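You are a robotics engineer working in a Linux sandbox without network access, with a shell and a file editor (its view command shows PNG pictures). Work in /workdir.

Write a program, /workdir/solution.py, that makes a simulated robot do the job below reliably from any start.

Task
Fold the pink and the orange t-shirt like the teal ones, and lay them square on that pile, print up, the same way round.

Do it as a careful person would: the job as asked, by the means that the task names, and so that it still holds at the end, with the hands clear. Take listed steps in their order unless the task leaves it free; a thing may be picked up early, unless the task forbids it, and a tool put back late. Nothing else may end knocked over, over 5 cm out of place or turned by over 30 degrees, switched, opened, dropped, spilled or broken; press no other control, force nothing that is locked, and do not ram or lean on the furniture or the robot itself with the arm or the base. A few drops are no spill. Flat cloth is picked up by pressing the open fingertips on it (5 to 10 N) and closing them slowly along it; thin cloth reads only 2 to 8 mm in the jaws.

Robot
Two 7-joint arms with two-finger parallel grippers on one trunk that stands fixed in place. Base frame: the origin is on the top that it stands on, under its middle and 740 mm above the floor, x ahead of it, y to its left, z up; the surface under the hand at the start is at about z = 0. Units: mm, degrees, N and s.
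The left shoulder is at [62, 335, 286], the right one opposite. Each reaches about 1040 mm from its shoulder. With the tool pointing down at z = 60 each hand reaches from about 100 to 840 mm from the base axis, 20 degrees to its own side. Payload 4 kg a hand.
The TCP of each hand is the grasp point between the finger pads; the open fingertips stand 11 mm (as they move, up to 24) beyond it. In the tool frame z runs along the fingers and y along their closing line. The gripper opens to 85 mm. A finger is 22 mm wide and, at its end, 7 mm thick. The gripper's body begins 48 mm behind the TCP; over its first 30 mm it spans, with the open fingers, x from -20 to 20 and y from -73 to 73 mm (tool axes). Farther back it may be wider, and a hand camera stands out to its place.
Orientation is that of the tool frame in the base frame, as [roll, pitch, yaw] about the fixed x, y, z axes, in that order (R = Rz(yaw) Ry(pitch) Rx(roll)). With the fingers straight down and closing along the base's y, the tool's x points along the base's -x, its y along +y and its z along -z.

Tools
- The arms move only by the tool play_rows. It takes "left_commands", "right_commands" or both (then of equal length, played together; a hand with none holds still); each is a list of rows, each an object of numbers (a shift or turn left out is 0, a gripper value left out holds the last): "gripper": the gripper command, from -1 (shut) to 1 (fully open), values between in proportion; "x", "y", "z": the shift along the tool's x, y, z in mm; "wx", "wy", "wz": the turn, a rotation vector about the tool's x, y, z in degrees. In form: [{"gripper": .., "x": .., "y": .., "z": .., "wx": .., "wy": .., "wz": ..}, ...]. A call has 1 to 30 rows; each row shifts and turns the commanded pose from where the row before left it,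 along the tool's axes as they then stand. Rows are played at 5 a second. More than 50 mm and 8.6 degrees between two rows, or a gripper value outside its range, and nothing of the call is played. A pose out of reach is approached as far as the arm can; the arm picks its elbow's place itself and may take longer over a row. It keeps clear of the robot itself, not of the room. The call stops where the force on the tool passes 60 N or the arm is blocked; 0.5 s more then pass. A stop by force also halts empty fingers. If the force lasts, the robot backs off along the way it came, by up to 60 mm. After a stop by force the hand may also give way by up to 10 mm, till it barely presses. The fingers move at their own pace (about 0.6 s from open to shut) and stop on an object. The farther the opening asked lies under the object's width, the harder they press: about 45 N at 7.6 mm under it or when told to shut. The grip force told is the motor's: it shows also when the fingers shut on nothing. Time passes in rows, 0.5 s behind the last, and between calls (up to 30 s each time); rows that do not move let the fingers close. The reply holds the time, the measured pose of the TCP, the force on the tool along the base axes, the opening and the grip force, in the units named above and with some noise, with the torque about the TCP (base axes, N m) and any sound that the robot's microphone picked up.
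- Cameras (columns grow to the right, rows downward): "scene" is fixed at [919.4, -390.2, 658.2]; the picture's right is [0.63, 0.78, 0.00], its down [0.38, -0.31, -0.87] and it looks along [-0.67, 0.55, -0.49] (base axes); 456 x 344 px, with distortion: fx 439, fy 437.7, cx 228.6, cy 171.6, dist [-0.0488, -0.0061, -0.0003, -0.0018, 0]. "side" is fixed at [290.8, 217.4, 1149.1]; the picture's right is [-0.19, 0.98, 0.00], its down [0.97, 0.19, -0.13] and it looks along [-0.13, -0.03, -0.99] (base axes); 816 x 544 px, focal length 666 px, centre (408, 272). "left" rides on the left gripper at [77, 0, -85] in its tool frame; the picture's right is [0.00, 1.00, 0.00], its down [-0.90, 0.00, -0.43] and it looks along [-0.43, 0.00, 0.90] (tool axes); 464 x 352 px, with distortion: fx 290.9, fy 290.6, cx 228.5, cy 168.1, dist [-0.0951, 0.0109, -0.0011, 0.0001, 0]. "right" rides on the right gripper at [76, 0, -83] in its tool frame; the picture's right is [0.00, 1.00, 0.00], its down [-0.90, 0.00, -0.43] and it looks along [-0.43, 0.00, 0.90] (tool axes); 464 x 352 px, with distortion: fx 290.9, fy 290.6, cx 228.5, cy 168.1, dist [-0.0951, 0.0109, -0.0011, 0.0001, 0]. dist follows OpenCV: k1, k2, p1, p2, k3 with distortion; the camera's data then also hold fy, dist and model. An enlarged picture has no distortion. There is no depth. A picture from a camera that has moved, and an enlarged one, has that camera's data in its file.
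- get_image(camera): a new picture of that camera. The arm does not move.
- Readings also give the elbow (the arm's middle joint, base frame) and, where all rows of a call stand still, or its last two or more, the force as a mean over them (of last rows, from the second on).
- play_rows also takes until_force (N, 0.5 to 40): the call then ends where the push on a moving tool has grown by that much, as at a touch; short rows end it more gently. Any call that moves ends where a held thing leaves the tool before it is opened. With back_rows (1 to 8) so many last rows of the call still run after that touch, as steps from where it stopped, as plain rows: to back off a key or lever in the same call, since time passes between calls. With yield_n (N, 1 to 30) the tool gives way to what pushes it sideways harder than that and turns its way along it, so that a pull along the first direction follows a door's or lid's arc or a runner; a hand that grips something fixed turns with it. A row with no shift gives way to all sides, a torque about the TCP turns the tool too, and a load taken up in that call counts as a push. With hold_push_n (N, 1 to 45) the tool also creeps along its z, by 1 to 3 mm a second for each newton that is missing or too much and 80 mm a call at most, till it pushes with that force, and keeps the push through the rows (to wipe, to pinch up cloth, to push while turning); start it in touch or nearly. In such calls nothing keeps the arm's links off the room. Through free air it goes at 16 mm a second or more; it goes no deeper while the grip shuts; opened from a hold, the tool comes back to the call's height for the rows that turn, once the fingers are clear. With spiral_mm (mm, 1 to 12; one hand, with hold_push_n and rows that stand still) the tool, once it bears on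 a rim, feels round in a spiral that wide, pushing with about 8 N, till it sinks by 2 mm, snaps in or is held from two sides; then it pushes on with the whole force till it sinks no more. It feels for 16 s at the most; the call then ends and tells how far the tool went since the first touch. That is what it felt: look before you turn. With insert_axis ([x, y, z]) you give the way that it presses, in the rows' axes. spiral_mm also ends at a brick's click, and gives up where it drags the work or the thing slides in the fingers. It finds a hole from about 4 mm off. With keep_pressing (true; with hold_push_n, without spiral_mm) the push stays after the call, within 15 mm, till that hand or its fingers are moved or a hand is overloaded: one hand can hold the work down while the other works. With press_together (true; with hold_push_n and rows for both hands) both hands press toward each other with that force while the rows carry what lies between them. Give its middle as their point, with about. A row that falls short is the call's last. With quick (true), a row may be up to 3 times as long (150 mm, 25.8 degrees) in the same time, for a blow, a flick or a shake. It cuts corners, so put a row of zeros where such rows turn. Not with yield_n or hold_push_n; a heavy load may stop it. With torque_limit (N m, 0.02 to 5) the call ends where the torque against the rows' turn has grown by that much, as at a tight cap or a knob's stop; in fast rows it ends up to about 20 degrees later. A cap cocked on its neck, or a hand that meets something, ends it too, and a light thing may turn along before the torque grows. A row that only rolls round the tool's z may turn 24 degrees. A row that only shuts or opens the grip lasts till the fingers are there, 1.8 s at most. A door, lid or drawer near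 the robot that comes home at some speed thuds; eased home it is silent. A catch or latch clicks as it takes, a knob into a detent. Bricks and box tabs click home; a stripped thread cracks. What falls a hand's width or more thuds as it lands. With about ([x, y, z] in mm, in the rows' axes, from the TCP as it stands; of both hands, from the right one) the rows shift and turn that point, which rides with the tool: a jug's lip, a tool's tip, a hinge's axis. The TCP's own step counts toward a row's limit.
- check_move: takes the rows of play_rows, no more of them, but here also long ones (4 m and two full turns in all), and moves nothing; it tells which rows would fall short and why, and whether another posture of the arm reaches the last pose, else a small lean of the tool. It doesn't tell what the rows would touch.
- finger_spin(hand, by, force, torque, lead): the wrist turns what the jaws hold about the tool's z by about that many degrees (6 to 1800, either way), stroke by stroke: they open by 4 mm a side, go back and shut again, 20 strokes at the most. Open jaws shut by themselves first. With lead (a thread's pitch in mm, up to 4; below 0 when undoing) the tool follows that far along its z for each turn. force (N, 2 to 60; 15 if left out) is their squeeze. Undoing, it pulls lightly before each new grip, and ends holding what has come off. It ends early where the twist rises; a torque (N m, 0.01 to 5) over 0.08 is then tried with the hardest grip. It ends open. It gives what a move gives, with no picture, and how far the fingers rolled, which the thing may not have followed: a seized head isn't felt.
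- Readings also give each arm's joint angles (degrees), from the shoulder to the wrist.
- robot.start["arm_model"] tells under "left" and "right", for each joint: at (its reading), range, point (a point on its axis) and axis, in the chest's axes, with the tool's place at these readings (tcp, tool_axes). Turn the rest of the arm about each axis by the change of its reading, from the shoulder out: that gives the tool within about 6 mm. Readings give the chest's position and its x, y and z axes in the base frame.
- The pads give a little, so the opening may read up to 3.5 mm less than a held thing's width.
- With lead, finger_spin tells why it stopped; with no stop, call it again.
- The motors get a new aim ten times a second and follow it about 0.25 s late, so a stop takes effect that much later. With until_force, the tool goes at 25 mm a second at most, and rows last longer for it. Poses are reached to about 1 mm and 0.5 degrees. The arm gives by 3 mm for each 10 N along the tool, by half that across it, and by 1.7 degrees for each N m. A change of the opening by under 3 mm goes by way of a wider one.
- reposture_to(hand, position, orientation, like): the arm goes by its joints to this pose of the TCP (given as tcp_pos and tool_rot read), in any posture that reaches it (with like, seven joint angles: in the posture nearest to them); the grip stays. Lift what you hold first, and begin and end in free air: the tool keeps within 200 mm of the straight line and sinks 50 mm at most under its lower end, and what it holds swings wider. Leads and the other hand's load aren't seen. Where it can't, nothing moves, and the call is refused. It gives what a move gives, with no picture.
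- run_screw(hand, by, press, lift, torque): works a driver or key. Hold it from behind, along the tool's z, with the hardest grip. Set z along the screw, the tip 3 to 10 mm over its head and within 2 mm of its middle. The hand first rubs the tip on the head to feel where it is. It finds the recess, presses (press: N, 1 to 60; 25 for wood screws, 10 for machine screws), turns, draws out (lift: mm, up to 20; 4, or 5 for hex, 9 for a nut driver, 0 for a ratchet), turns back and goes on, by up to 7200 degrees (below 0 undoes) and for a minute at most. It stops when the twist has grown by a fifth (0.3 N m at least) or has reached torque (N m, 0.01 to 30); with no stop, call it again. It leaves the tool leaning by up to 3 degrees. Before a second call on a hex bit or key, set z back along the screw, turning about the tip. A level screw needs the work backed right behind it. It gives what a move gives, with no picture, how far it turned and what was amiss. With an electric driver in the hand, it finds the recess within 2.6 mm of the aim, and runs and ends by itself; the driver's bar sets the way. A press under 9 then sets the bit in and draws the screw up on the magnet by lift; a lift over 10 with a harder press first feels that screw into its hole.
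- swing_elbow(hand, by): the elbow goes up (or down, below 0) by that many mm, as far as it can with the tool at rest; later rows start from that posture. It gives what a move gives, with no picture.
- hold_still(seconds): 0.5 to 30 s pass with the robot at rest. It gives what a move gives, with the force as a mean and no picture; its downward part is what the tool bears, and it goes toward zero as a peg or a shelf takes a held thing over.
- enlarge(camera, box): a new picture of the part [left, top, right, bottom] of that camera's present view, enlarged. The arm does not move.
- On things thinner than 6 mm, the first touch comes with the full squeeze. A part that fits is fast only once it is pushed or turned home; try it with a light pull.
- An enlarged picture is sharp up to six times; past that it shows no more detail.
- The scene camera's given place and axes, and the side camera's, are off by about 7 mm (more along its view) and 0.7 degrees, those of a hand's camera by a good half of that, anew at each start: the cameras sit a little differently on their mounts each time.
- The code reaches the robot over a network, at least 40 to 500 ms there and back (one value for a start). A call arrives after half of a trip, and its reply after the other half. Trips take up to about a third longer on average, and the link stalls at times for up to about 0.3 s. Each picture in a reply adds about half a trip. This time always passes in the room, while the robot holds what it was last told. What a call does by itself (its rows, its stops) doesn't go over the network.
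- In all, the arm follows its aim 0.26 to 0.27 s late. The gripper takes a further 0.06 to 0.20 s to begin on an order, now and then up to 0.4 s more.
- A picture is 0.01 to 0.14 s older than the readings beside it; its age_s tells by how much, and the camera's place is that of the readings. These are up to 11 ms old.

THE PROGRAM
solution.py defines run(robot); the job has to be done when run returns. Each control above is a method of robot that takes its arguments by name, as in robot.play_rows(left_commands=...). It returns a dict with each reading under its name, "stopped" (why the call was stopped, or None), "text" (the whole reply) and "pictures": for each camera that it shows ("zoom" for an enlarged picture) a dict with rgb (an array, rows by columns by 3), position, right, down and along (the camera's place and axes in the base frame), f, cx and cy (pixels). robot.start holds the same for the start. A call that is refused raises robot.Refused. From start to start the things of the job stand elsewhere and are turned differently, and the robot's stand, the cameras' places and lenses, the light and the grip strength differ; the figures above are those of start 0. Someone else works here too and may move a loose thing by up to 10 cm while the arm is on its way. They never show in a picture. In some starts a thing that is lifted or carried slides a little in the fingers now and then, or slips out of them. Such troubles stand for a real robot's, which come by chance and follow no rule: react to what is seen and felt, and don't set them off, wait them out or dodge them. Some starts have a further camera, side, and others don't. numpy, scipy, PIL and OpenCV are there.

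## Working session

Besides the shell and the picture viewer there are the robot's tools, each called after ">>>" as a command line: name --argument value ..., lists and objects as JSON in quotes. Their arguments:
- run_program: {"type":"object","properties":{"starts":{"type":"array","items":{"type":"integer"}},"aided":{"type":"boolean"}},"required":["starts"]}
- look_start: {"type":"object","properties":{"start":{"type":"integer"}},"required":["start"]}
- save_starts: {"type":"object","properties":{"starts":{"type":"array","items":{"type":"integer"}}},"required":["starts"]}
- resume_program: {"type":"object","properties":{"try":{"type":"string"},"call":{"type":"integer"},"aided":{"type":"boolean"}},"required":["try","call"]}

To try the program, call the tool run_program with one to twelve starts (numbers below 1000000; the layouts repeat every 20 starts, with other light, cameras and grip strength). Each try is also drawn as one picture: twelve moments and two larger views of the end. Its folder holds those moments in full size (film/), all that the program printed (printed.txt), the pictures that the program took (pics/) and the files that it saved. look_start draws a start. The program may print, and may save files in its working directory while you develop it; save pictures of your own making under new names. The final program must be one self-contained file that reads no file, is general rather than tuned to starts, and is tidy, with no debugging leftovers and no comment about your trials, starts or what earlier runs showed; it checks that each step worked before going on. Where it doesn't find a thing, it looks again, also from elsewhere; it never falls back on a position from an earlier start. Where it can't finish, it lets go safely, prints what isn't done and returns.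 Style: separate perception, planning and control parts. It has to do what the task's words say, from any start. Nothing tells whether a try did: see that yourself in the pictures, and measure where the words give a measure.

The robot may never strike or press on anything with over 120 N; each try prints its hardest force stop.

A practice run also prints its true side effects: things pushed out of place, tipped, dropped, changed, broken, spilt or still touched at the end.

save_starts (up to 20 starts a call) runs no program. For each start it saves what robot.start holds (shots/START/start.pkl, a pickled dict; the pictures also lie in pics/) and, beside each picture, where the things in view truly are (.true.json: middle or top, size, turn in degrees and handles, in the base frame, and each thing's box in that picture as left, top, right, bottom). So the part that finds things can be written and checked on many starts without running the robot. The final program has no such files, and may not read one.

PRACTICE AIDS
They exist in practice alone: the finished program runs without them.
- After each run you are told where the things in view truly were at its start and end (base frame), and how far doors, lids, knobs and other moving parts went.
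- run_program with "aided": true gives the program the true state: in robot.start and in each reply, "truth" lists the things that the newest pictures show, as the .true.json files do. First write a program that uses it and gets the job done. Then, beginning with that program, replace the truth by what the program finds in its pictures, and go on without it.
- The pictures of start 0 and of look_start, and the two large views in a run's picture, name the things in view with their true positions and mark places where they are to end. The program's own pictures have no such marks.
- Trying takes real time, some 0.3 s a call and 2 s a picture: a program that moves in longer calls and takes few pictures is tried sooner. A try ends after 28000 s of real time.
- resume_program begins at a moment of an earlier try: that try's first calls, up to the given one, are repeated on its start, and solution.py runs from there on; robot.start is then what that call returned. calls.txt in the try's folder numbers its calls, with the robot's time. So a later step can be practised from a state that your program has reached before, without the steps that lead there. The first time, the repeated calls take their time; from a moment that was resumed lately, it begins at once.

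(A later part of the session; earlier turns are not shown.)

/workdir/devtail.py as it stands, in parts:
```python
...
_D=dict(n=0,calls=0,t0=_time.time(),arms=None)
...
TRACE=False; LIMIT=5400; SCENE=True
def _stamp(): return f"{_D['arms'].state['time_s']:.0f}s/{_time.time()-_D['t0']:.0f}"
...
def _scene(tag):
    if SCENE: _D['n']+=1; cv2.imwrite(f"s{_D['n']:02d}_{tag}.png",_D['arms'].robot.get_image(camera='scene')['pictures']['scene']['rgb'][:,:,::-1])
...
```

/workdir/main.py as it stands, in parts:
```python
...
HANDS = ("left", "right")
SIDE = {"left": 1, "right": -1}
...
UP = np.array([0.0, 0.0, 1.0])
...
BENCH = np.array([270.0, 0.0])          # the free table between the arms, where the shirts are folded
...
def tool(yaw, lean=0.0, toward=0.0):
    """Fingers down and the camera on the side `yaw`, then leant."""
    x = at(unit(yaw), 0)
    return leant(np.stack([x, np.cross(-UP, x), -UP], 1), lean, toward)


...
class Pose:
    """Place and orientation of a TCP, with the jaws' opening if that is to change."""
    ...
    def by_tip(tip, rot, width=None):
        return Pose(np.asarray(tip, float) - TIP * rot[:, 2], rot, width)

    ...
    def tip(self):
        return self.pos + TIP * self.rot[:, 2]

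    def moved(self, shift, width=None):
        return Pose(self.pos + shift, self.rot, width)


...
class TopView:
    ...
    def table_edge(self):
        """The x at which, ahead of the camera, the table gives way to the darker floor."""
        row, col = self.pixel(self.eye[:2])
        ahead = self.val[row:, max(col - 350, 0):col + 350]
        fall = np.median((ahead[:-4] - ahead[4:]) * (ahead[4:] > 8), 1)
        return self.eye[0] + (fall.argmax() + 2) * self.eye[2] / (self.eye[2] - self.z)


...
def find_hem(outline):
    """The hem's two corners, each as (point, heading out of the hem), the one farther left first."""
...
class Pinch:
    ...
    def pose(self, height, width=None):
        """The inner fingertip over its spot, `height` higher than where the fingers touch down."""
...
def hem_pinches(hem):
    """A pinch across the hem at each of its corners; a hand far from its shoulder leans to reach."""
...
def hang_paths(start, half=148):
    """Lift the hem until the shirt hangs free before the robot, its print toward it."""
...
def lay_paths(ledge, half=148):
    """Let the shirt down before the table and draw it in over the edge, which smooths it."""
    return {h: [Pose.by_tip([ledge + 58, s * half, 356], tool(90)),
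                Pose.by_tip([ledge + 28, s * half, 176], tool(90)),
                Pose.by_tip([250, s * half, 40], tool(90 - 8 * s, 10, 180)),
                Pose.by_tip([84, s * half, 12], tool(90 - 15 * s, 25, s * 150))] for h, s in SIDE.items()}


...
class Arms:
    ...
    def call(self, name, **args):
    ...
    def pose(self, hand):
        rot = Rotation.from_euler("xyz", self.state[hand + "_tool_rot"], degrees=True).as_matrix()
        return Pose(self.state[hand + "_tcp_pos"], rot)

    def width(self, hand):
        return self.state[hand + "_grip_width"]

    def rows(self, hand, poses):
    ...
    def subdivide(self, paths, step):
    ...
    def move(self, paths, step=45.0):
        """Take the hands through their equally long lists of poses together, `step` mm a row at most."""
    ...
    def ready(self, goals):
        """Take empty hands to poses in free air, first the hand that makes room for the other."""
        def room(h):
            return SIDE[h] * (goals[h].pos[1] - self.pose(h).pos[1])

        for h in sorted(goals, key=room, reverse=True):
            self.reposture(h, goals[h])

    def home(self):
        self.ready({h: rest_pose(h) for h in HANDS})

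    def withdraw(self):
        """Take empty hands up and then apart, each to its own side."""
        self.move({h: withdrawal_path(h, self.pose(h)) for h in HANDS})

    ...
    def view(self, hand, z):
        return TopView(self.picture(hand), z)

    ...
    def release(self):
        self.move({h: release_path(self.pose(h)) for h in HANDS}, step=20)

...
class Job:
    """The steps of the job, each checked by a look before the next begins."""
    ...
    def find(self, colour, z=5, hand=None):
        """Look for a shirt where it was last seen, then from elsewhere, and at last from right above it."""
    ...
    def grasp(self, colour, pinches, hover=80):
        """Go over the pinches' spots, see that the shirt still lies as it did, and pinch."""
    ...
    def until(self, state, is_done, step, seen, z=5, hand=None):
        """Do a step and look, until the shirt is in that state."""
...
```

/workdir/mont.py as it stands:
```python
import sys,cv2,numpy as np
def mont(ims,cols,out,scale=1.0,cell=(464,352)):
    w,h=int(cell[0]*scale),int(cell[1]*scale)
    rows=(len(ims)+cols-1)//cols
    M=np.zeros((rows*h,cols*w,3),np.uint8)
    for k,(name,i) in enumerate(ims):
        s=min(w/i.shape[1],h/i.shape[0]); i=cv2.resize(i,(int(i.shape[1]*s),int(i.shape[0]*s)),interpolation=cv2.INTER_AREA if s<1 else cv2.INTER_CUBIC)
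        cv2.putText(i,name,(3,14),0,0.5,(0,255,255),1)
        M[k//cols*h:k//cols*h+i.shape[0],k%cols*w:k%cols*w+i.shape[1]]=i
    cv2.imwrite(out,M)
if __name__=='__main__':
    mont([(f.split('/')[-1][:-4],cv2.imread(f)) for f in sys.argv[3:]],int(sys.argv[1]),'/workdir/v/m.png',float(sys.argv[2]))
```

View /workdir/v/m.png

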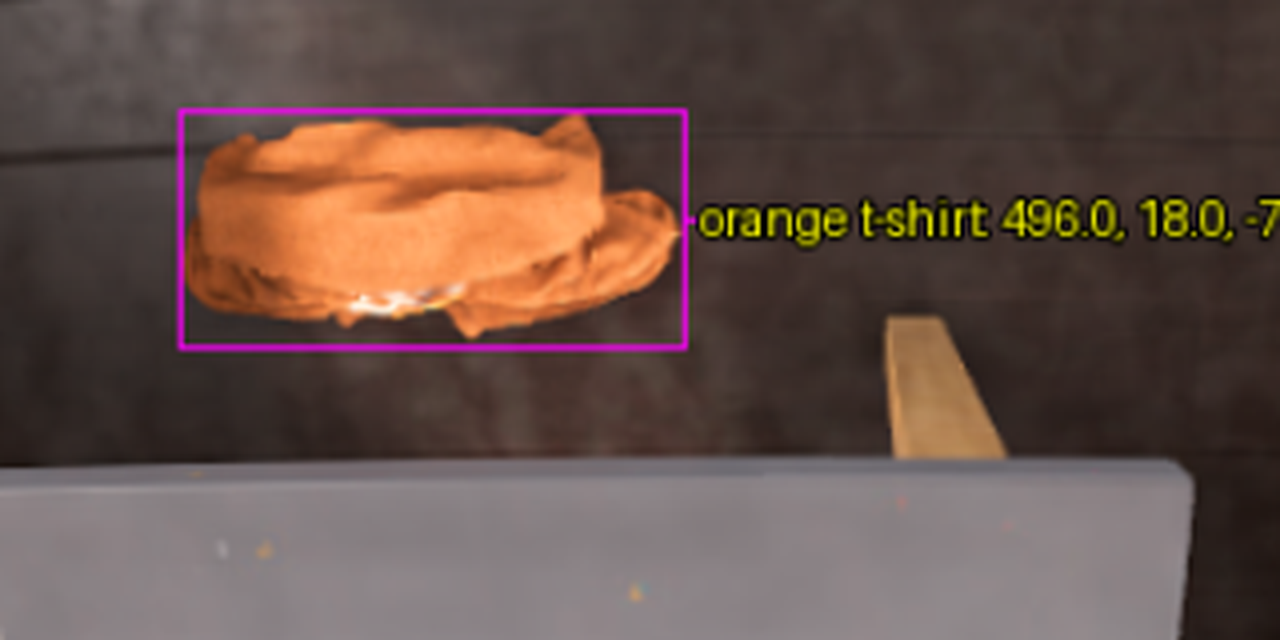

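```bash
cd /workdir && cat > slip.py <<'E'
LIMIT=1300; TRACE=False; SCENE=True
# hand that opens, row at which it opens, row at which the draw ends
VAR={0:dict(CASE=(None,0,20)),1:dict(CASE=(None,0,18)),3:dict(CASE=('right',17,20)),4:dict(CASE=('right',17,99)),5:dict(CASE=('left',15,99)),
7:dict(CASE=('right',13,99)),8:dict(CASE=('left',11,99)),9:dict(CASE=('right',8,99)),10:dict(CASE=('left',0,99)),2:dict(CASE=('right',0,98)),
6:dict(CASE='cycle'),12:dict(CASE='force')}
def _F(a): return ' '.join(f"{h[0]}{np.round(a.state[h+'_force'],1).tolist()} w{a.width(h)} x{a.pose(h).tip[0]:.0f}" for h in HANDS)
def ENTRY(robot):
    job=Job(robot); arms=job.arms; _D['arms']=arms
    job.model=type('P',(),dict(length=219,width=179,widest=186)); job.places=dict(pink=np.array([270,-180.]))
    arms.home(); seen=job.find('pink'); job.ledge=seen.view.table_edge(); print('ledge',job.ledge)
    pinches=hem_pinches(find_hem(seen.outline))
    arms.ready({h:p.pose(160) for h,p in pinches.items()}); job.grasp('pink',pinches)
    arms.move(hang_paths({h:arms.pose(h) for h in HANDS}),step=38); job.places['pink']=BENCH; print('hang',_F(arms))
    while CASE in('cycle','force'):
        fine=arms.subdivide(lay_paths(job.ledge),38)
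        if CASE=='cycle':
            for a,b in ((0,9),(9,13),(13,17),(17,30)):
                arms.move({h:fine[h][a:b] for h in HANDS},step=45); print(_stamp(),b,_F(arms))
        else:
            arms.move({h:fine[h][:9] for h in HANDS},step=45)
            try: arms.call('play_rows',**{h+'_commands':arms.rows(h,fine[h][9:]) for h in HANDS},until_force=5)
            except Trouble: pass
            print(_stamp(),_F(arms))
        arms.move({h:[Pose.by_tip([250,s*146,200],tool(90)),Pose.by_tip([420,s*146,430],tool(90))] for h,s in SIDE.items()},step=45)
    hand,k,end=CASE
    paths=lay_paths(job.ledge)
    if end==98:
        for i in (0,1):
            for h in HANDS: paths[h][i]=paths[h][i].moved([0,-250,0])
        for h in HANDS: paths[h][2]=paths[h][2].moved([0,-100,0])
    fine=arms.subdivide(paths,38); print('rows',len(fine['left']))
    if hand:
        for p in fine[hand][max(k-1,0):]: p.width=20
        if k==0: arms.move({hand:[arms.pose(hand).moved(0*UP,20)]*8}); _scene('one')
    arms.move({h:fine[h][:end] for h in HANDS},step=45); print(_stamp(),'drawn',_F(arms)); _scene('drawn')
    arms.release(); _scene('released'); arms.withdraw(); _scene('later')
    job.until('spread flat',job.is_flat,job.spread,job.find('pink'))
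E
cat main.py devtail.py slip.py > solution.py && python -c "import ast;ast.parse(open('solution.py').read())"
```

```text
(no output)
```

>>> run_program --starts '[0,1,2,3,4,5,6,7,8,9,10,12]' --aided true

```text
start 0: the program ran to its end; ended at 249 s after 75 calls; force stops 0; side effects: none; picture: runs/025_start0/film.png
truly, at the start (base frame, mm): pink t-shirt middle [233.0, -104.0, 9.0]; orange t-shirt middle [260.0, 602.0, 9.0]
truly, at the end (base frame, mm): pink t-shirt middle [350.0, 0.0, -1.0]; orange t-shirt middle [260.0, 602.0, 9.0]

start 1: the program ran to its end; ended at 123 s after 51 calls; force stops 0; side effects: none; picture: runs/025_start1/film.png
truly, at the start (base frame, mm): pink t-shirt middle [267.0, -198.0, 9.0]; orange t-shirt middle [259.0, 602.0, 9.0]
truly, at the end (base frame, mm): pink t-shirt middle [282.0, 0.0, 4.0]; orange t-shirt middle [259.0, 602.0, 9.0]

start 2: the program ran to its end; ended at 58 s after 18 calls; force stops 0; side effects: shirt pink is still touched; picture: runs/025_start2/film.png
truly, at the start (base frame, mm): pink t-shirt middle [249.0, -172.0, 9.0]; orange t-shirt middle [259.0, 602.0, 9.0]
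truly, at the end (base frame, mm): pink t-shirt middle [508.0, -87.0, 81.0]; orange t-shirt middle [259.0, 602.0, 9.0]

start 3: the program ran to its end; ended at 243 s after 72 calls; force stops 0; side effects: none; picture: runs/025_start3/film.png
truly, at the start (base frame, mm): pink t-shirt middle [263.0, -210.0, 9.0]; orange t-shirt middle [260.0, 602.0, 9.0]
truly, at the end (base frame, mm): pink t-shirt middle [393.0, 68.0, -21.0]; orange t-shirt middle [260.0, 602.0, 9.0]

start 4: the program ran to its end; ended at 258 s after 75 calls; force stops 0; side effects: none; picture: runs/025_start4/film.png
truly, at the start (base frame, mm): pink t-shirt middle [272.0, -194.0, 9.0]; orange t-shirt middle [260.0, 602.0, 9.0]
truly, at the end (base frame, mm): pink t-shirt middle [327.0, 86.0, 0.0]; orange t-shirt middle [260.0, 602.0, 9.0]

start 5: the program ran to its end; ended at 215 s after 72 calls; force stops 0; side effects: none; picture: runs/025_start5/film.png
truly, at the start (base frame, mm): pink t-shirt middle [251.0, -142.0, 9.0]; orange t-shirt middle [259.0, 602.0, 9.0]
truly, at the end (base frame, mm): pink t-shirt middle [343.0, -96.0, -1.0]; orange t-shirt middle [259.0, 602.0, 9.0]

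start 6: the program ran to its end; ended at 123 s after 50 calls; force stops 0; side effects: shirt pink is still touched; picture: runs/025_start6/film.png
truly, at the start (base frame, mm): pink t-shirt middle [284.0, -200.0, 9.0]; orange t-shirt middle [260.0, 602.0, 9.0]
truly, at the end (base frame, mm): pink t-shirt middle [421.0, -2.0, 214.0]; orange t-shirt middle [260.0, 602.0, 9.0]

start 7: the program ran to its end; ended at 245 s after 72 calls; force stops 0; side effects: none; picture: runs/025_start7/film.png
truly, at the start (base frame, mm): pink t-shirt middle [295.0, -213.0, 9.0]; orange t-shirt middle [259.0, 602.0, 9.0]
truly, at the end (base frame, mm): pink t-shirt middle [341.0, 116.0, -4.0]; orange t-shirt middle [259.0, 602.0, 9.0]

start 8: the program ran to its end; ended at 232 s after 75 calls; force stops 0; side effects: none; picture: runs/025_start8/film.png
truly, at the start (base frame, mm): pink t-shirt middle [267.0, -206.0, 9.0]; orange t-shirt middle [260.0, 602.0, 9.0]
truly, at the end (base frame, mm): pink t-shirt middle [371.0, -129.0, 1.0]; orange t-shirt middle [260.0, 602.0, 9.0]

start 9: the program ran to its end; ended at 252 s after 64 calls; force stops 0; side effects: none; picture: runs/025_start9/film.png
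truly, at the start (base frame, mm): pink t-shirt middle [258.0, -166.0, 9.0]; orange t-shirt middle [259.0, 602.0, 9.0]
truly, at the end (base frame, mm): pink t-shirt middle [364.0, 134.0, -2.0]; orange t-shirt middle [259.0, 602.0, 9.0]

start 10: the program ran to its end; ended at 133 s after 53 calls; force stops 0; side effects: none; picture: runs/025_start10/film.png
truly, at the start (base frame, mm): pink t-shirt middle [245.0, -183.0, 9.0]; orange t-shirt middle [260.0, 602.0, 9.0]
truly, at the end (base frame, mm): pink t-shirt middle [282.0, -140.0, 22.0]; orange t-shirt middle [260.0, 602.0, 9.0]

start 12: the program ran to its end; ended at 146 s after 26 calls; force stops 0; side effects: shirt pink is still touched; picture: runs/025_start12/film.png
truly, at the start (base frame, mm): pink t-shirt middle [247.0, -192.0, 9.0]; orange t-shirt middle [259.0, 552.0, 9.0]
truly, at the end (base frame, mm): pink t-shirt middle [289.0, 2.0, 4.0]; orange t-shirt middle [259.0, 552.0, 9.0]; folded teal t-shirt middle [9.0, 495.0, 31.0], turned 91.0 degrees; folded teal t-shirt middle [9.0, 503.0, 10.0], turned 89.0 degrees
```

```bash
cd /workdir && cp main.py solution.py; for s in 0 1 2 3 4 5 7 8 9 10 6 12; do echo "== $s"; cut -c1-170 runs/025_start$s/log.txt | head -42; done; python - <<'E'
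import glob,cv2
from mont import mont
ims=[]
for s in (0,1,3,4,5,7,8,9,10):
    fs=sorted(glob.glob(f'runs/025_start{s}/v*.png'))
    ims.append((f'{s} drawn',cv2.imread(glob.glob(f'runs/025_start{s}/s*drawn.png')[0])))
    ims.append((f'{s} {fs[1][-14:]}',cv2.imread(fs[1])))
for s in (2,10): ims.append((f'{s} one',cv2.imread(glob.glob(f'runs/025_start{s}/s*one.png')[0])))
mont(ims,6,'v/m.png',1,(320,300))
E
```

```text
== 0
VAR 0 {'CASE': (None, 0, 20)} 12:13:25
25s/29 seen pink [  88.  -181.5] 29.3 L340 W274/332
ledge 463.3464628188891
49s/137 pinched l2.4(38) r2.8(38)
hang l[-0.4, 0.0, -0.9] w2.4 x420 r[0.2, -0.6, -0.3] w2.5 x419
rows 22
59s/328 drawn l[-0.5, -0.3, -0.4] w2.4 x153 r[0.2, 1.0, -0.3] w2.5 x150
74s/378 seen pink [121.7   2. ] -1.5 L378 W313/315
  MISS left 43 [138. 140.  49.] [43.8, 15.5, -28.3, 145.1, 19.8, 22.5, -175.9]
  MISS right 38 [ 125. -139.   49.] [16.7, 47.4, -86.0, 144.8, 63.9, 54.4, -63.0]
The pink shirt: the left hand can't reach its place.
118s/414 seen pink [122.4   2.2] -1.7 L378 W313/315
  MISS left 43 [138. 138.  49.] [45.5, 15.1, -25.8, 145.2, 17.4, 22.1, -175.8]
  MISS right 52 [ 127. -140.   49.] [18.0, 23.7, -66.0, 144.9, 43.4, 32.3, -30.4]
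The pink shirt: the left hand can't reach its place.
162s/459 seen pink [122.3   2. ] -1.6 L377 W313/315
  MISS left 45 [138. 139.  49.] [42.9, 14.9, -28.6, 145.1, 18.4, 22.8, -174.6]
  MISS right 38 [ 126. -139.   49.] [15.4, 47.7, -86.4, 145.1, 64.3, 54.6, -61.4]
The pink shirt: the left hand can't reach its place.
206s/509 seen pink [122.3   2.3] -1.5 L377 W313/316
  MISS left 39 [138. 139.  49.] [47.6, 16.4, -23.5, 144.7, 17.4, 21.7, -174.0]
  MISS right 52 [ 126. -140.   49.] [24.9, 18.5, -54.6, 145.0, 33.1, 27.8, -19.0]
The pink shirt: the left hand can't reach its place.
248s/556 seen pink [122.5   2.5] -1.7 L378 W313/314
CRASH Traceback (most recent call last):
  File "solution.py", line 1028, in run
    try: (ENTRY if 'ENTRY' in globals() else _run)(robot)
         ~~~~~~~~~~~~~~~~~~~~~~~~~~~~~~~~~~~~~~~~~^^^^^^^
  File "solution.py", line 1067, in ENTRY
    job.until('spread flat',job.is_flat,job.spread,job.find('pink'))
    ~~~~~~~~~^^^^^^^^^^^^^^^^^^^^^^^^^^^^^^^^^^^^^^^^^^^^^^^^^^^^^^^
  File "solution.py", line 876, in until
    raise Trouble(f"it could not be {state}")
<run_path>.Trouble: it could not be spread flat

== 1
VAR 1 {'CASE': (None, 0, 18)} 12:13:31
20s/22 seen pink [ 129.7 -289.6] 39.3 L344 W274/332
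ledge 467.8771866546438
44s/121 pinched l3.6(38) r3.7(38)
hang l[-0.2, 1.5, -0.1] w3.6 x418 r[-0.1, 0.5, -0.9] w3.7 x418
rows 22
52s/298 drawn l[1.0, 0.5, -0.8] w3.6 x218 r[-1.0, -0.5, 0.0] w3.7 x218
64s/352 seen pink [186.9   2.3] 0.4 L309 W324/325
  MISS left 24 [197. 148.  27.] [40.3, 25.2, -15.1, 145.2, 31.6, 12.0, -175.0]
  MISS right 13 [ 206. -144.   27.] [45.8, 27.4, -7.1, 144.5, 21.6, 8.9, 26.6]
87s/388 pinched l0.0(38) r0.1(38)
  MISS left 14 [202. 148.  26.] [43.5, 27.6, -11.0, 145.0, 32.8, 9.6, -175.7]
94s/433 pinched l0.1(47) r2.7(47)
102s/521 pinched l6.8(56)
105s/565 held 3.6 2.7
123s/669 seen pink [50.5 -0.2] 1.1 L445 W325/326
The pink shirt is spread flat.
== 2
VAR 2 {'CASE': ('right', 0, 98)} 12:12:30
22s/19 seen pink [119.3 -40.9] -49.7 L371 W227/339
ledge 463.73993512344566
48s/160 pinched l2.5(38) r4.8(38)
hang l[-0.5, -0.3, -0.6] w2.5 x422 r[-0.5, 0.6, -0.8] w4.8 x419
rows 28
  MISS left 589 [ 93. 143.  34.] [42.1, 51.8, 0.1, 9.9, -0.3, 118.1, -132.2]
  MISS right 608 [  93. -143.   34.] [-17.9, 22.4, -15.5, 65.8, 5.8, 92.6, 93.9]
CRASH Traceback (most recent call last):
  File "solution.py", line 1028, in run
    try: (ENTRY if 'ENTRY' in globals() else _run)(robot)
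         ~~~~~~~~~~~~~~~~~~~~~~~~~~~~~~~~~~~~~~~~~^^^^^^^
  File "solution.py", line 1065, in ENTRY
    arms.move({h:fine[h][:end] for h in HANDS},step=45); print(_stamp(),'drawn',_F(arms)); _scene('drawn')
    ~~~~~~~~~^^^^^^^^^^^^^^^^^^^^^^^^^^^^^^^^^^^^^^^^^^
  File "solution.py", line 966, in <lambda>
    o=getattr(cls,name); setattr(cls,name,lambda self,*a,**k:f(o,self,*a,**k))
                                                             ~^^^^^^^^^^^^^^^
  File "solution.py", line 979, in _
    try: o(self,paths,**k)
         ~^^^^^^^^^^^^^^^^
  File "solution.py", line 582, in move
    raise Trouble(f"the {h} hand can't reach its place")
<run_path>.Trouble: the left hand can't reach its place

== 3
VAR 3 {'CASE': ('right', 17, 20)} 12:13:38
21s/25 seen pink [ 128.  -297.4] 42.4 L348 W275/339
ledge 473.2316017316017
47s/138 pinched l1.6(38) r1.7(38)
hang l[0.1, 0.0, -0.7] w1.6 x421 r[0.2, -0.6, 1.3] w1.7 x420
rows 22
58s/343 drawn l[0.8, 1.0, 1.1] w1.6 x152 r[0.2, -0.2, -0.5] w19.7 x151
72s/380 seen pink [167.  134.8] -7.5 L358 W303/468
  MISS left 54 [145. 148.  49.] [46.2, 11.4, -20.6, 145.3, 9.5, 24.4, -175.5]
  MISS right 28 [ 251. -139.   49.] [29.7, 22.4, -18.7, 136.6, 18.3, 22.8, 35.9]
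The pink shirt: the left hand can't reach its place.
115s/418 seen pink [167.  132.6] -8.7 L362 W302/468
  MISS left 52 [145. 145.  49.] [49.8, 12.0, -18.1, 144.8, 9.5, 24.4, -176.5]
  MISS right 28 [ 249. -140.   49.] [29.8, 22.5, -18.8, 136.7, 18.3, 22.8, 35.8]
The pink shirt: the left hand can't reach its place.
157s/464 seen pink [167.  133.2] -8.7 L362 W302/468
  MISS left 53 [144. 145.  49.] [48.4, 11.6, -19.3, 145.1, 9.2, 24.2, -175.7]
  MISS right 27 [ 250. -140.   49.] [29.5, 22.7, -19.0, 136.4, 18.2, 23.1, 36.4]
The pink shirt: the left hand can't reach its place.
199s/513 seen pink [166.9 133. ] -8.9 L363 W301/468
  MISS left 53 [144. 145.  49.] [48.5, 11.5, -18.6, 145.1, 8.6, 24.2, -174.5]
  MISS right 27 [ 250. -141.   49.] [29.3, 22.7, -19.2, 136.9, 19.6, 22.5, 34.8]
The pink shirt: the left hand can't reach its place.
242s/559 seen pink [167.  133.2] -8.9 L362 W302/467
CRASH Traceback (most recent call last):
  File "solution.py", line 1028, in run
    try: (ENTRY if 'ENTRY' in globals() else _run)(robot)
         ~~~~~~~~~~~~~~~~~~~~~~~~~~~~~~~~~~~~~~~~~^^^^^^^
  File "solution.py", line 1067, in ENTRY
    job.until('spread flat',job.is_flat,job.spread,job.find('pink'))
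    ~~~~~~~~~^^^^^^^^^^^^^^^^^^^^^^^^^^^^^^^^^^^^^^^^^^^^^^^^^^^^^^^
  File "solution.py", line 876, in until
    raise Trouble(f"it could not be {state}")
<run_path>.Trouble: it could not be spread flat

== 4
VAR 4 {'CASE': ('right', 17, 99)} 12:12:56
22s/22 seen pink [ 149.1 -302.3] 44.8 L341 W274/333
ledge 469.79552669552675
48s/131 pinched l3.0(38) r2.9(38)
hang l[0.3, -0.3, 0.2] w3.0 x419 r[-0.7, 0.7, -0.3] w2.9 x418
rows 22
59s/340 drawn l[0.2, 0.7, -0.7] w3.0 x83 r[0.5, 0.5, -0.7] w19.4 x87
74s/397 seen pink [113.1  -1.8] 20.6 L430 W321/322
  MISS left 28 [ 78. 123.  49.] [32.1, 51.8, -85.9, 144.8, 67.8, 57.5, 91.5]
  MISS left 43 [ 78. 123.  27.] [33.0, 55.0, -86.2, 145.1, 70.3, 59.9, 88.9]
  MISS right 14 [ 180. -132.   27.] [38.4, 29.6, -26.8, 144.7, 57.4, 15.5, -18.7]
The pink shirt: the left hand can't reach its place.
122s/439 seen pink [113.4  -0.9] 20.6 L431 W322/323
  MISS left 29 [ 77. 123.  49.] [32.2, 51.7, -86.3, 145.1, 68.0, 57.3, 90.7]
  MISS left 43 [ 77. 123.  27.] [33.9, 55.0, -85.8, 144.8, 70.0, 60.1, 88.6]
  MISS right 15 [ 179. -133.   27.] [49.7, 27.1, -11.3, 145.1, 31.7, 9.7, 9.0]
The pink shirt: the left hand can't reach its place.
168s/487 seen pink [113.8  -0.8] 20.6 L431 W321/323
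  MISS left 28 [ 78. 121.  49.] [32.4, 51.9, -86.1, 144.9, 68.3, 57.6, 90.4]
  MISS left 42 [ 78. 121.  27.] [33.3, 55.4, -86.1, 144.9, 70.5, 60.1, 88.4]
  MISS right 15 [ 179. -132.   27.] [44.8, 27.9, -18.0, 144.6, 42.8, 12.3, -3.2]
The pink shirt: the left hand can't reach its place.
214s/540 seen pink [114.1  -0.7] 20.6 L431 W321/323
  MISS left 35 [ 78. 121.  49.] [44.1, 24.1, -52.1, 144.9, 45.1, 27.1, 124.6]
  MISS right 27 [ 180. -133.   49.] [43.9, 19.7, -17.8, 143.1, 17.9, 18.9, 22.2]
The pink shirt: the left hand can't reach its place.
258s/588 seen pink [113.4  -0.8] 20.6 L431 W321/323
CRASH Traceback (most recent call last):
  File "solution.py", line 1028, in run
    try: (ENTRY if 'ENTRY' in globals() else _run)(robot)
         ~~~~~~~~~~~~~~~~~~~~~~~~~~~~~~~~~~~~~~~~~^^^^^^^
  File "solution.py", line 1067, in ENTRY
    job.until('spread flat',job.is_flat,job.spread,job.find('pink'))
    ~~~~~~~~~^^^^^^^^^^^^^^^^^^^^^^^^^^^^^^^^^^^^^^^^^^^^^^^^^^^^^^^
  File "solution.py", line 876, in until
    raise Trouble(f"it could not be {state}")
<run_path>.Trouble: it could not be spread flat

== 5
VAR 5 {'CASE': ('left', 15, 99)} 12:13:38
21s/23 seen pink [ 123.9 -250. ] 42.8 L342 W273/331
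ledge 468.7780945507037
44s/129 pinched l3.6(38) r2.6(38)
hang l[0.4, -0.1, -1.3] w3.6 x418 r[-0.4, 0.0, 0.3] w2.5 x419
rows 22
54s/322 drawn l[1.1, 0.2, -0.4] w19.6 x85 r[-0.2, -0.5, 0.4] w2.5 x83
68s/364 seen pink [ 101.5 -128.4] 15.9 L406 W252/374
  MISS right 9 [  82. -141.  104.] [27.4, 18.3, -66.8, 144.7, 32.4, 32.6, -35.7]
  MISS left 28 [225. 105.  49.] [40.4, 23.1, -16.6, 134.8, 16.0, 24.0, -140.5]
  MISS right 63 [  82. -141.   49.] [25.1, 21.9, -72.1, 144.8, 38.3, 34.9, -43.2]
The pink shirt: the right hand can't reach its place.
106s/398 seen pink [ 102.8 -128. ] 15.1 L404 W253/377
  MISS left 27 [225. 105.  49.] [40.6, 23.3, -16.0, 134.6, 14.7, 23.7, -138.9]
  MISS right 56 [  82. -138.   49.] [-38.0, -37.2, -86.7, 144.8, -50.4, 51.3, 69.3]
The pink shirt: the right hand can't reach its place.
143s/435 seen pink [ 102.7 -128.1] 15.1 L404 W253/377
  MISS left 26 [225. 105.  49.] [40.7, 23.4, -16.2, 134.7, 15.7, 23.8, -139.8]
  MISS right 61 [  83. -139.   49.] [26.8, 20.7, -68.7, 144.7, 36.8, 33.3, -44.9]
The pink shirt: the right hand can't reach its place.
179s/478 seen pink [ 102.9 -127.4] 14.7 L403 W253/376
  MISS left 28 [223. 105.  49.] [40.5, 23.1, -16.6, 134.8, 15.6, 24.0, -139.8]
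  MISS right 57 [  82. -138.   49.] [-37.2, -37.0, -86.4, 144.9, -50.2, 51.1, 69.0]
The pink shirt: the right hand can't reach its place.
215s/521 seen pink [ 102.9 -128.2] 15.3 L403 W253/374
CRASH Traceback (most recent call last):
  File "solution.py", line 1028, in run
    try: (ENTRY if 'ENTRY' in globals() else _run)(robot)
         ~~~~~~~~~~~~~~~~~~~~~~~~~~~~~~~~~~~~~~~~~^^^^^^^
  File "solution.py", line 1067, in ENTRY
    job.until('spread flat',job.is_flat,job.spread,job.find('pink'))
    ~~~~~~~~~^^^^^^^^^^^^^^^^^^^^^^^^^^^^^^^^^^^^^^^^^^^^^^^^^^^^^^^
  File "solution.py", line 876, in until
    raise Trouble(f"it could not be {state}")
<run_path>.Trouble: it could not be spread flat

== 7
VAR 7 {'CASE': ('right', 13, 99)} 12:12:57
22s/22 seen pink [ 172.2 -303.8] 44.6 L334 W263/324
ledge 467.37900343022204
46s/124 pinched l2.9(38) r3.3(38)
hang l[0.6, 0.1, 0.1] w3.4 x419 r[0.5, 0.7, -1.4] w3.3 x417
rows 22
55s/313 drawn l[0.3, -0.2, -0.2] w2.6 x83 r[-0.1, 0.2, -0.6] w20.2 x83
80s/383 seen pink [101.  118.4] -15.5 L399 W277/387
  MISS left 28 [ 78. 123.  49.] [32.4, 52.1, -86.1, 144.8, 67.9, 57.8, 90.7]
  MISS left 42 [ 78. 123.  27.] [33.3, 55.4, -86.2, 145.2, 70.7, 60.1, 87.9]
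  MISS right 15 [ 240. -107.   27.] [39.7, 29.9, -15.0, 135.1, 26.1, 17.6, 22.0]
The pink shirt: the left hand can't reach its place.
123s/424 seen pink [106.2 125.7] -15.2 L394 W272/381
  MISS left 47 [ 85. 130. 104.] [150.1, -2.1, 68.2, 142.2, 3.2, 38.5, 175.5]
  MISS right 40 [245. -95. 104.] [30.7, 15.1, -25.0, 126.3, 9.6, 40.2, 37.8]
The pink shirt: the left hand can't reach its place.
163s/459 seen pink [101.3 117.9] -15.1 L399 W277/388
  MISS left 30 [ 78. 123.  49.] [31.5, 51.4, -86.2, 144.8, 67.3, 57.0, 92.1]
  MISS left 47 [ 78. 123.  27.] [32.4, 53.0, -85.9, 144.9, 68.9, 58.0, 90.5]
  MISS right 20 [ 240. -107.   27.] [38.4, 29.1, -16.3, 135.5, 26.6, 17.7, 21.8]
The pink shirt: the left hand can't reach its place.
205s/505 seen pink [107.6 125.6] -15.1 L394 W275/382
  MISS left 40 [ 85. 130. 104.] [174.1, -2.2, 94.1, 143.3, 3.3, 36.3, 175.6]
The pink shirt: the left hand can't reach its place.
244s/549 seen pink [101.3 117.7] -15.2 L399 W278/387
CRASH Traceback (most recent call last):
  File "solution.py", line 1028, in run
    try: (ENTRY if 'ENTRY' in globals() else _run)(robot)
         ~~~~~~~~~~~~~~~~~~~~~~~~~~~~~~~~~~~~~~~~~^^^^^^^
  File "solution.py", line 1067, in ENTRY
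    job.until('spread flat',job.is_flat,job.spread,job.find('pink'))
    ~~~~~~~~~^^^^^^^^^^^^^^^^^^^^^^^^^^^^^^^^^^^^^^^^^^^^^^^^^^^^^^^
  File "solution.py", line 876, in until
    raise Trouble(f"it could not be {state}")
<run_path>.Trouble: it could not be spread flat

== 8
VAR 8 {'CASE': ('left', 11, 99)} 12:12:59
22s/22 seen pink [ 146.4 -309.9] 44.6 L341 W268/331
ledge 474.84187725631773
48s/148 pinched l2.2(38) r2.1(38)
hang l[0.1, -0.2, -0.6] w2.2 x419 r[-0.4, 0.6, -0.4] w2.1 x420
rows 22
59s/357 drawn l[0.3, -0.1, -0.1] w20.3 x84 r[1.1, 0.6, 0.1] w2.1 x87
79s/420 seen pink [ 118.2 -138.8] 12.6 L398 W143/189
  MISS left 27 [325.  19.  49.] [56.7, 32.4, 10.2, 112.3, -9.2, 36.0, -110.6]
  MISS right 56 [ 100. -142.   49.] [-42.7, -36.7, -86.9, 144.8, -50.0, 50.5, 64.4]
The pink shirt: the right hand can't reach its place.
118s/455 seen pink [ 118.2 -138.7] 12.6 L398 W144/189
  MISS left 28 [325.  19.  49.] [55.7, 32.3, 9.0, 111.9, -8.3, 36.6, -111.3]
  MISS right 58 [ 102. -138.   49.] [22.4, 21.9, -68.7, 145.1, 39.9, 32.9, -54.4]
The pink shirt: the right hand can't reach its place.
156s/496 seen pink [ 118.3 -139.1] 12.7 L397 W144/189
  MISS left 27 [327.  19.  49.] [55.1, 32.5, 8.8, 111.9, -8.3, 36.1, -110.9]
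  MISS right 62 [ 101. -141.   49.] [21.2, 20.4, -68.9, 145.0, 36.6, 32.9, -50.3]
The pink shirt: the right hand can't reach its place.
194s/539 seen pink [ 118.  -138.7] 12.6 L397 W144/189
  MISS left 27 [326.  19.  49.] [56.3, 32.4, 9.6, 112.2, -8.8, 36.2, -111.3]
  MISS right 54 [ 101. -140.   49.] [-43.2, -38.9, -86.2, 144.9, -52.2, 52.4, 66.8]
The pink shirt: the right hand can't reach its place.
231s/582 seen pink [ 118.3 -138.6] 12.6 L398 W144/190
CRASH Traceback (most recent call last):
  File "solution.py", line 1028, in run
    try: (ENTRY if 'ENTRY' in globals() else _run)(robot)
         ~~~~~~~~~~~~~~~~~~~~~~~~~~~~~~~~~~~~~~~~~^^^^^^^
  File "solution.py", line 1067, in ENTRY
    job.until('spread flat',job.is_flat,job.spread,job.find('pink'))
    ~~~~~~~~~^^^^^^^^^^^^^^^^^^^^^^^^^^^^^^^^^^^^^^^^^^^^^^^^^^^^^^^
  File "solution.py", line 876, in until
    raise Trouble(f"it could not be {state}")
<run_path>.Trouble: it could not be spread flat

== 9
VAR 9 {'CASE': ('right', 8, 99)} 12:12:55
21s/22 seen pink [ 126.3 -234.4] 44.1 L331 W329/353
ledge 476.34932371505863
47s/138 pinched l2.2(38) r2.0(38)
hang l[0.0, 0.2, -0.9] w2.2 x421 r[-0.2, -0.3, -1.0] w2.0 x421
rows 22
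58s/346 drawn l[0.4, 0.7, 0.5] w2.2 x82 r[0.6, -0.3, 0.4] w19.7 x86
85s/415 seen pink [108.7 127.9] -3.3 L394 W145/175
  MISS left 38 [ 90. 144. 104.] [156.8, -3.4, 76.6, 145.0, 5.3, 36.0, 175.5]
The pink shirt: the left hand can't reach its place.
128s/449 seen pink [108.7 128.1] -3.4 L394 W145/176
  MISS left 38 [ 91. 145. 104.] [157.0, -3.7, 76.6, 145.0, 6.3, 36.1, 174.5]
The pink shirt: the left hand can't reach its place.
170s/491 seen pink [109.5 128.1] -3.4 L393 W145/175
  MISS left 39 [ 91. 144. 104.] [150.2, -3.3, 69.9, 145.0, 5.0, 36.4, 175.3]
The pink shirt: the left hand can't reach its place.
211s/537 seen pink [109.7 128. ] -3.3 L393 W146/175
  MISS left 42 [ 91. 145. 104.] [133.7, -3.1, 52.5, 145.0, 3.8, 36.9, 175.7]
The pink shirt: the left hand can't reach its place.
252s/582 seen pink [108.8 128.5] -3.6 L394 W145/176
CRASH Traceback (most recent call last):
  File "solution.py", line 1028, in run
    try: (ENTRY if 'ENTRY' in globals() else _run)(robot)
         ~~~~~~~~~~~~~~~~~~~~~~~~~~~~~~~~~~~~~~~~~^^^^^^^
  File "solution.py", line 1067, in ENTRY
    job.until('spread flat',job.is_flat,job.spread,job.find('pink'))
    ~~~~~~~~~^^^^^^^^^^^^^^^^^^^^^^^^^^^^^^^^^^^^^^^^^^^^^^^^^^^^^^^
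  File "solution.py", line 876, in until
    raise Trouble(f"it could not be {state}")
<run_path>.Trouble: it could not be spread flat

== 10
VAR 10 {'CASE': ('left', 0, 99)} 12:12:29
21s/19 seen pink [106.4 -61.3] -34.1 L390 W214/316
ledge 474.93999278759463
45s/104 pinched l2.1(38) r2.2(38)
hang l[0.6, 0.2, -1.1] w2.1 x421 r[-0.5, -0.5, -0.1] w2.2 x418
rows 22
58s/372 drawn l[0.5, -0.5, 0.5] w20.0 x82 r[0.0, -0.1, -0.8] w2.2 x84
76s/441 seen pink [ 101.6 -141.9] 3.0 L299 W102/135
The pink shirt: its hem corners can't be made out.
90s/455 seen pink [ 101.6 -141.9] 2.9 L298 W102/135
The pink shirt: its hem corners can't be made out.
104s/468 seen pink [ 101.8 -142. ] 2.9 L298 W103/135
The pink shirt: its hem corners can't be made out.
118s/484 seen pink [ 101.5 -141.6] 2.8 L298 W102/135
The pink shirt: its hem corners can't be made out.
132s/500 seen pink [ 101.6 -141.8] 2.9 L298 W103/135
CRASH Traceback (most recent call last):
  File "solution.py", line 1028, in run
    try: (ENTRY if 'ENTRY' in globals() else _run)(robot)
         ~~~~~~~~~~~~~~~~~~~~~~~~~~~~~~~~~~~~~~~~~^^^^^^^
  File "solution.py", line 1067, in ENTRY
    job.until('spread flat',job.is_flat,job.spread,job.find('pink'))
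    ~~~~~~~~~^^^^^^^^^^^^^^^^^^^^^^^^^^^^^^^^^^^^^^^^^^^^^^^^^^^^^^^
  File "solution.py", line 876, in until
    raise Trouble(f"it could not be {state}")
<run_path>.Trouble: it could not be spread flat

== 6
VAR 6 {'CASE': 'cycle'} 12:12:29
20s/17 seen pink [ 154.  -310.3] 45.2 L344 W277/334
ledge 461.423962468423
44s/104 pinched l3.4(38) r4.3(38)
hang l[0.5, -0.6, -0.3] w3.4 x422 r[-0.3, -0.3, -0.3] w3.9 x418
50s/253 9 l[-0.8, -0.1, -0.5] w3.4 x489 r[0.4, 0.4, 0.2] w3.9 x491
52s/278 13 l[-0.4, -0.3, 0.0] w3.4 x369 r[0.5, 0.4, -0.7] w3.9 x370
54s/308 17 l[0.6, -1.4, -0.9] w3.4 x249 r[-0.3, 0.3, 0.2] w3.9 x249
56s/349 30 l[0.5, -0.1, 0.8] w3.4 x86 r[-0.8, -0.4, 0.1] w3.9 x83
61s/438 9 l[-0.6, -0.2, 0.0] w3.4 x491 r[0.1, 0.6, 0.4] w3.9 x489
63s/450 13 l[-0.4, 0.0, -0.2] w3.4 x372 r[0.7, 0.6, -0.9] w3.9 x369
64s/465 17 l[1.6, 0.1, 0.2] w3.4 x247 r[0.2, -0.2, 0.1] w3.9 x251
67s/496 30 l[0.6, 0.3, 0.0] w3.4 x86 r[0.4, 0.5, -1.0] w3.9 x84
72s/569 9 l[0.1, -0.8, -0.4] w3.4 x492 r[0.8, -0.2, 0.1] w3.9 x491
74s/588 13 l[1.6, -0.3, 0.4] w3.4 x367 r[0.3, -0.6, 0.3] w3.9 x370
75s/609 17 l[-1.0, -0.1, 0.9] w3.4 x250 r[-0.3, 0.0, 0.0] w3.9 x247
77s/635 30 l[0.4, -0.5, -0.2] w3.4 x85 r[-0.1, 0.6, 0.0] w3.9 x84
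82s/710 9 l[-0.1, 0.1, -1.0] w3.4 x486 r[1.1, 0.6, -0.1] w3.9 x488
84s/729 13 l[0.9, 0.6, -0.1] w3.4 x371 r[0.8, 0.3, -0.4] w3.9 x371
85s/755 17 l[-0.4, 0.3, 0.5] w3.4 x249 r[0.0, -0.6, -0.1] w3.9 x249
87s/778 30 l[0.3, 0.1, 0.5] w3.4 x85 r[1.0, 1.0, 1.1] w3.9 x85
94s/855 9 l[0.1, -0.5, 0.3] w3.4 x491 r[-0.9, -0.6, 0.2] w3.4 x491
95s/870 13 l[0.2, -0.5, 0.0] w3.4 x370 r[-0.1, -0.4, 0.5] w3.4 x369
96s/889 17 l[0.3, -0.3, -0.3] w3.4 x248 r[-0.2, -0.1, -0.5] w3.4 x249
98s/916 30 l[0.6, -0.7, 0.3] w3.4 x86 r[0.1, -0.1, -0.2] w4.1 x85
104s/1017 9 l[0.3, -0.2, -0.2] w3.4 x490 r[0.0, -0.2, -0.2] w3.7 x492
106s/1040 13 l[0.2, 0.2, -0.3] w3.4 x369 r[-1.2, -1.1, -0.8] w3.7 x368
107s/1063 17 l[-0.6, 0.2, -0.5] w3.4 x248 r[0.4, 0.0, -0.1] w3.7 x251
109s/1090 30 l[-0.9, 0.3, 0.4] w3.4 x84 r[1.2, 1.0, 2.7] w3.7 x86
115s/1177 9 l[0.6, 0.6, -0.2] w3.4 x490 r[-0.5, -0.4, -0.1] w3.7 x489
116s/1198 13 l[0.3, -0.2, 0.0] w3.4 x370 r[0.9, 0.1, -0.3] w3.7 x369
118s/1217 17 l[0.6, 1.1, -0.8] w3.4 x248 r[0.6, -0.7, 0.2] w3.7 x250
120s/1250 30 l[-0.2, 0.4, 1.3] w3.4 x86 r[0.2, -0.9, -0.2] w3.7 x83
  MISS left 262 [489. 148. 200.] [162.1, -21.9, 111.1, 65.5, 20.8, 105.1, -133.9]
  MISS right 265 [ 489. -148.  200.] [38.7, 13.1, 18.5, 64.6, -4.5, 103.2, 67.8]
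CRASH Traceback (most recent call last):
  File "solution.py", line 1028, in run
    try: (ENTRY if 'ENTRY' in globals() else _run)(robot)
         ~~~~~~~~~~~~~~~~~~~~~~~~~~~~~~~~~~~~~~~~~^^^^^^^
  File "solution.py", line 1048, in ENTRY
    arms.move({h:fine[h][a:b] for h in HANDS},step=45); print(_stamp(),b,_F(arms))
    ~~~~~~~~~^^^^^^^^^^^^^^^^^^^^^^^^^^^^^^^^^^^^^^^^^
== 12
VAR 12 {'CASE': 'force'} 12:12:28
21s/19 seen pink [ 98.4 -70.3] -33.5 L396 W217/322
ledge 470.8051605918441
46s/119 pinched l2.0(38) r2.3(38)
hang l[-0.7, -0.9, 0.6] w2.0 x422 r[0.7, -0.1, -0.4] w2.3 x423
73s/544 l[0.3, 0.2, 0.9] w2.0 x83 r[0.2, -0.6, -0.5] w2.3 x85
97s/846 l[0.1, -0.9, -0.6] w2.0 x84 r[0.0, 0.1, -0.1] w2.3 x87
121s/1203 l[0.4, 0.4, 2.7] w2.0 x85 r[0.2, 0.7, -0.5] w2.3 x86
146s/1482 l[-0.3, -0.7, 0.1] w1.5 x83 r[0.3, -0.4, 0.0] w2.3 x83
  MISS left 533 [420. 146. 454.] [73.5, 36.7, 19.0, 137.3, -37.6, 37.4, -94.4]
  MISS right 533 [ 420. -146.  454.] [47.4, 37.7, -16.3, 135.7, -7.0, 29.2, 49.1]
CRASH Traceback (most recent call last):
  File "solution.py", line 1028, in run
    try: (ENTRY if 'ENTRY' in globals() else _run)(robot)
         ~~~~~~~~~~~~~~~~~~~~~~~~~~~~~~~~~~~~~~~~~^^^^^^^
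  File "solution.py", line 1054, in ENTRY
    arms.move({h:[Pose.by_tip([250,s*146,200],tool(90)),Pose.by_tip([420,s*146,430],tool(90))] for h,s in SIDE.items()},step=45)
    ~~~~~~~~~^^^^^^^^^^^^^^^^^^^^^^^^^^^^^^^^^^^^^^^^^^^^^^^^^^^^^^^^^^^^^^^^^^^^^^^^^^^^^^^^^^^^^^^^^^^^^^^^^^^^^^^^^^^^^^^^^^^
  File "solution.py", line 966, in <lambda>
    o=getattr(cls,name); setattr(cls,name,lambda self,*a,**k:f(o,self,*a,**k))
                                                             ~^^^^^^^^^^^^^^^
  File "solution.py", line 979, in _
    try: o(self,paths,**k)
         ~^^^^^^^^^^^^^^^^
  File "solution.py", line 579, in move
    self.call("play_rows", **{h + "_commands": self.rows(h, fine[h][:30]) for h in fine})
    ~~~~~~~~~^^^^^^^^^^^^^^^^^^^^^^^^^^^^^^^^^^^^^^^^^^^^^^^^^^^^^^^^^^^^^^^^^^^^^^^^^^^^
  File "solution.py", line 966, in <lambda>
    o=getattr(cls,name); setattr(cls,name,lambda self,*a,**k:f(o,self,*a,**k))
                                                             ~^^^^^^^^^^^^^^^
  File "solution.py", line 971, in _
    if _D['calls']>900 or _time.time()-_D['t0']>LIMIT: raise RuntimeError('dev guard')
                                                       ^^^^^^^^^^^^^^^^^^^^^^^^^^^^^^^
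RuntimeError: dev guard
```

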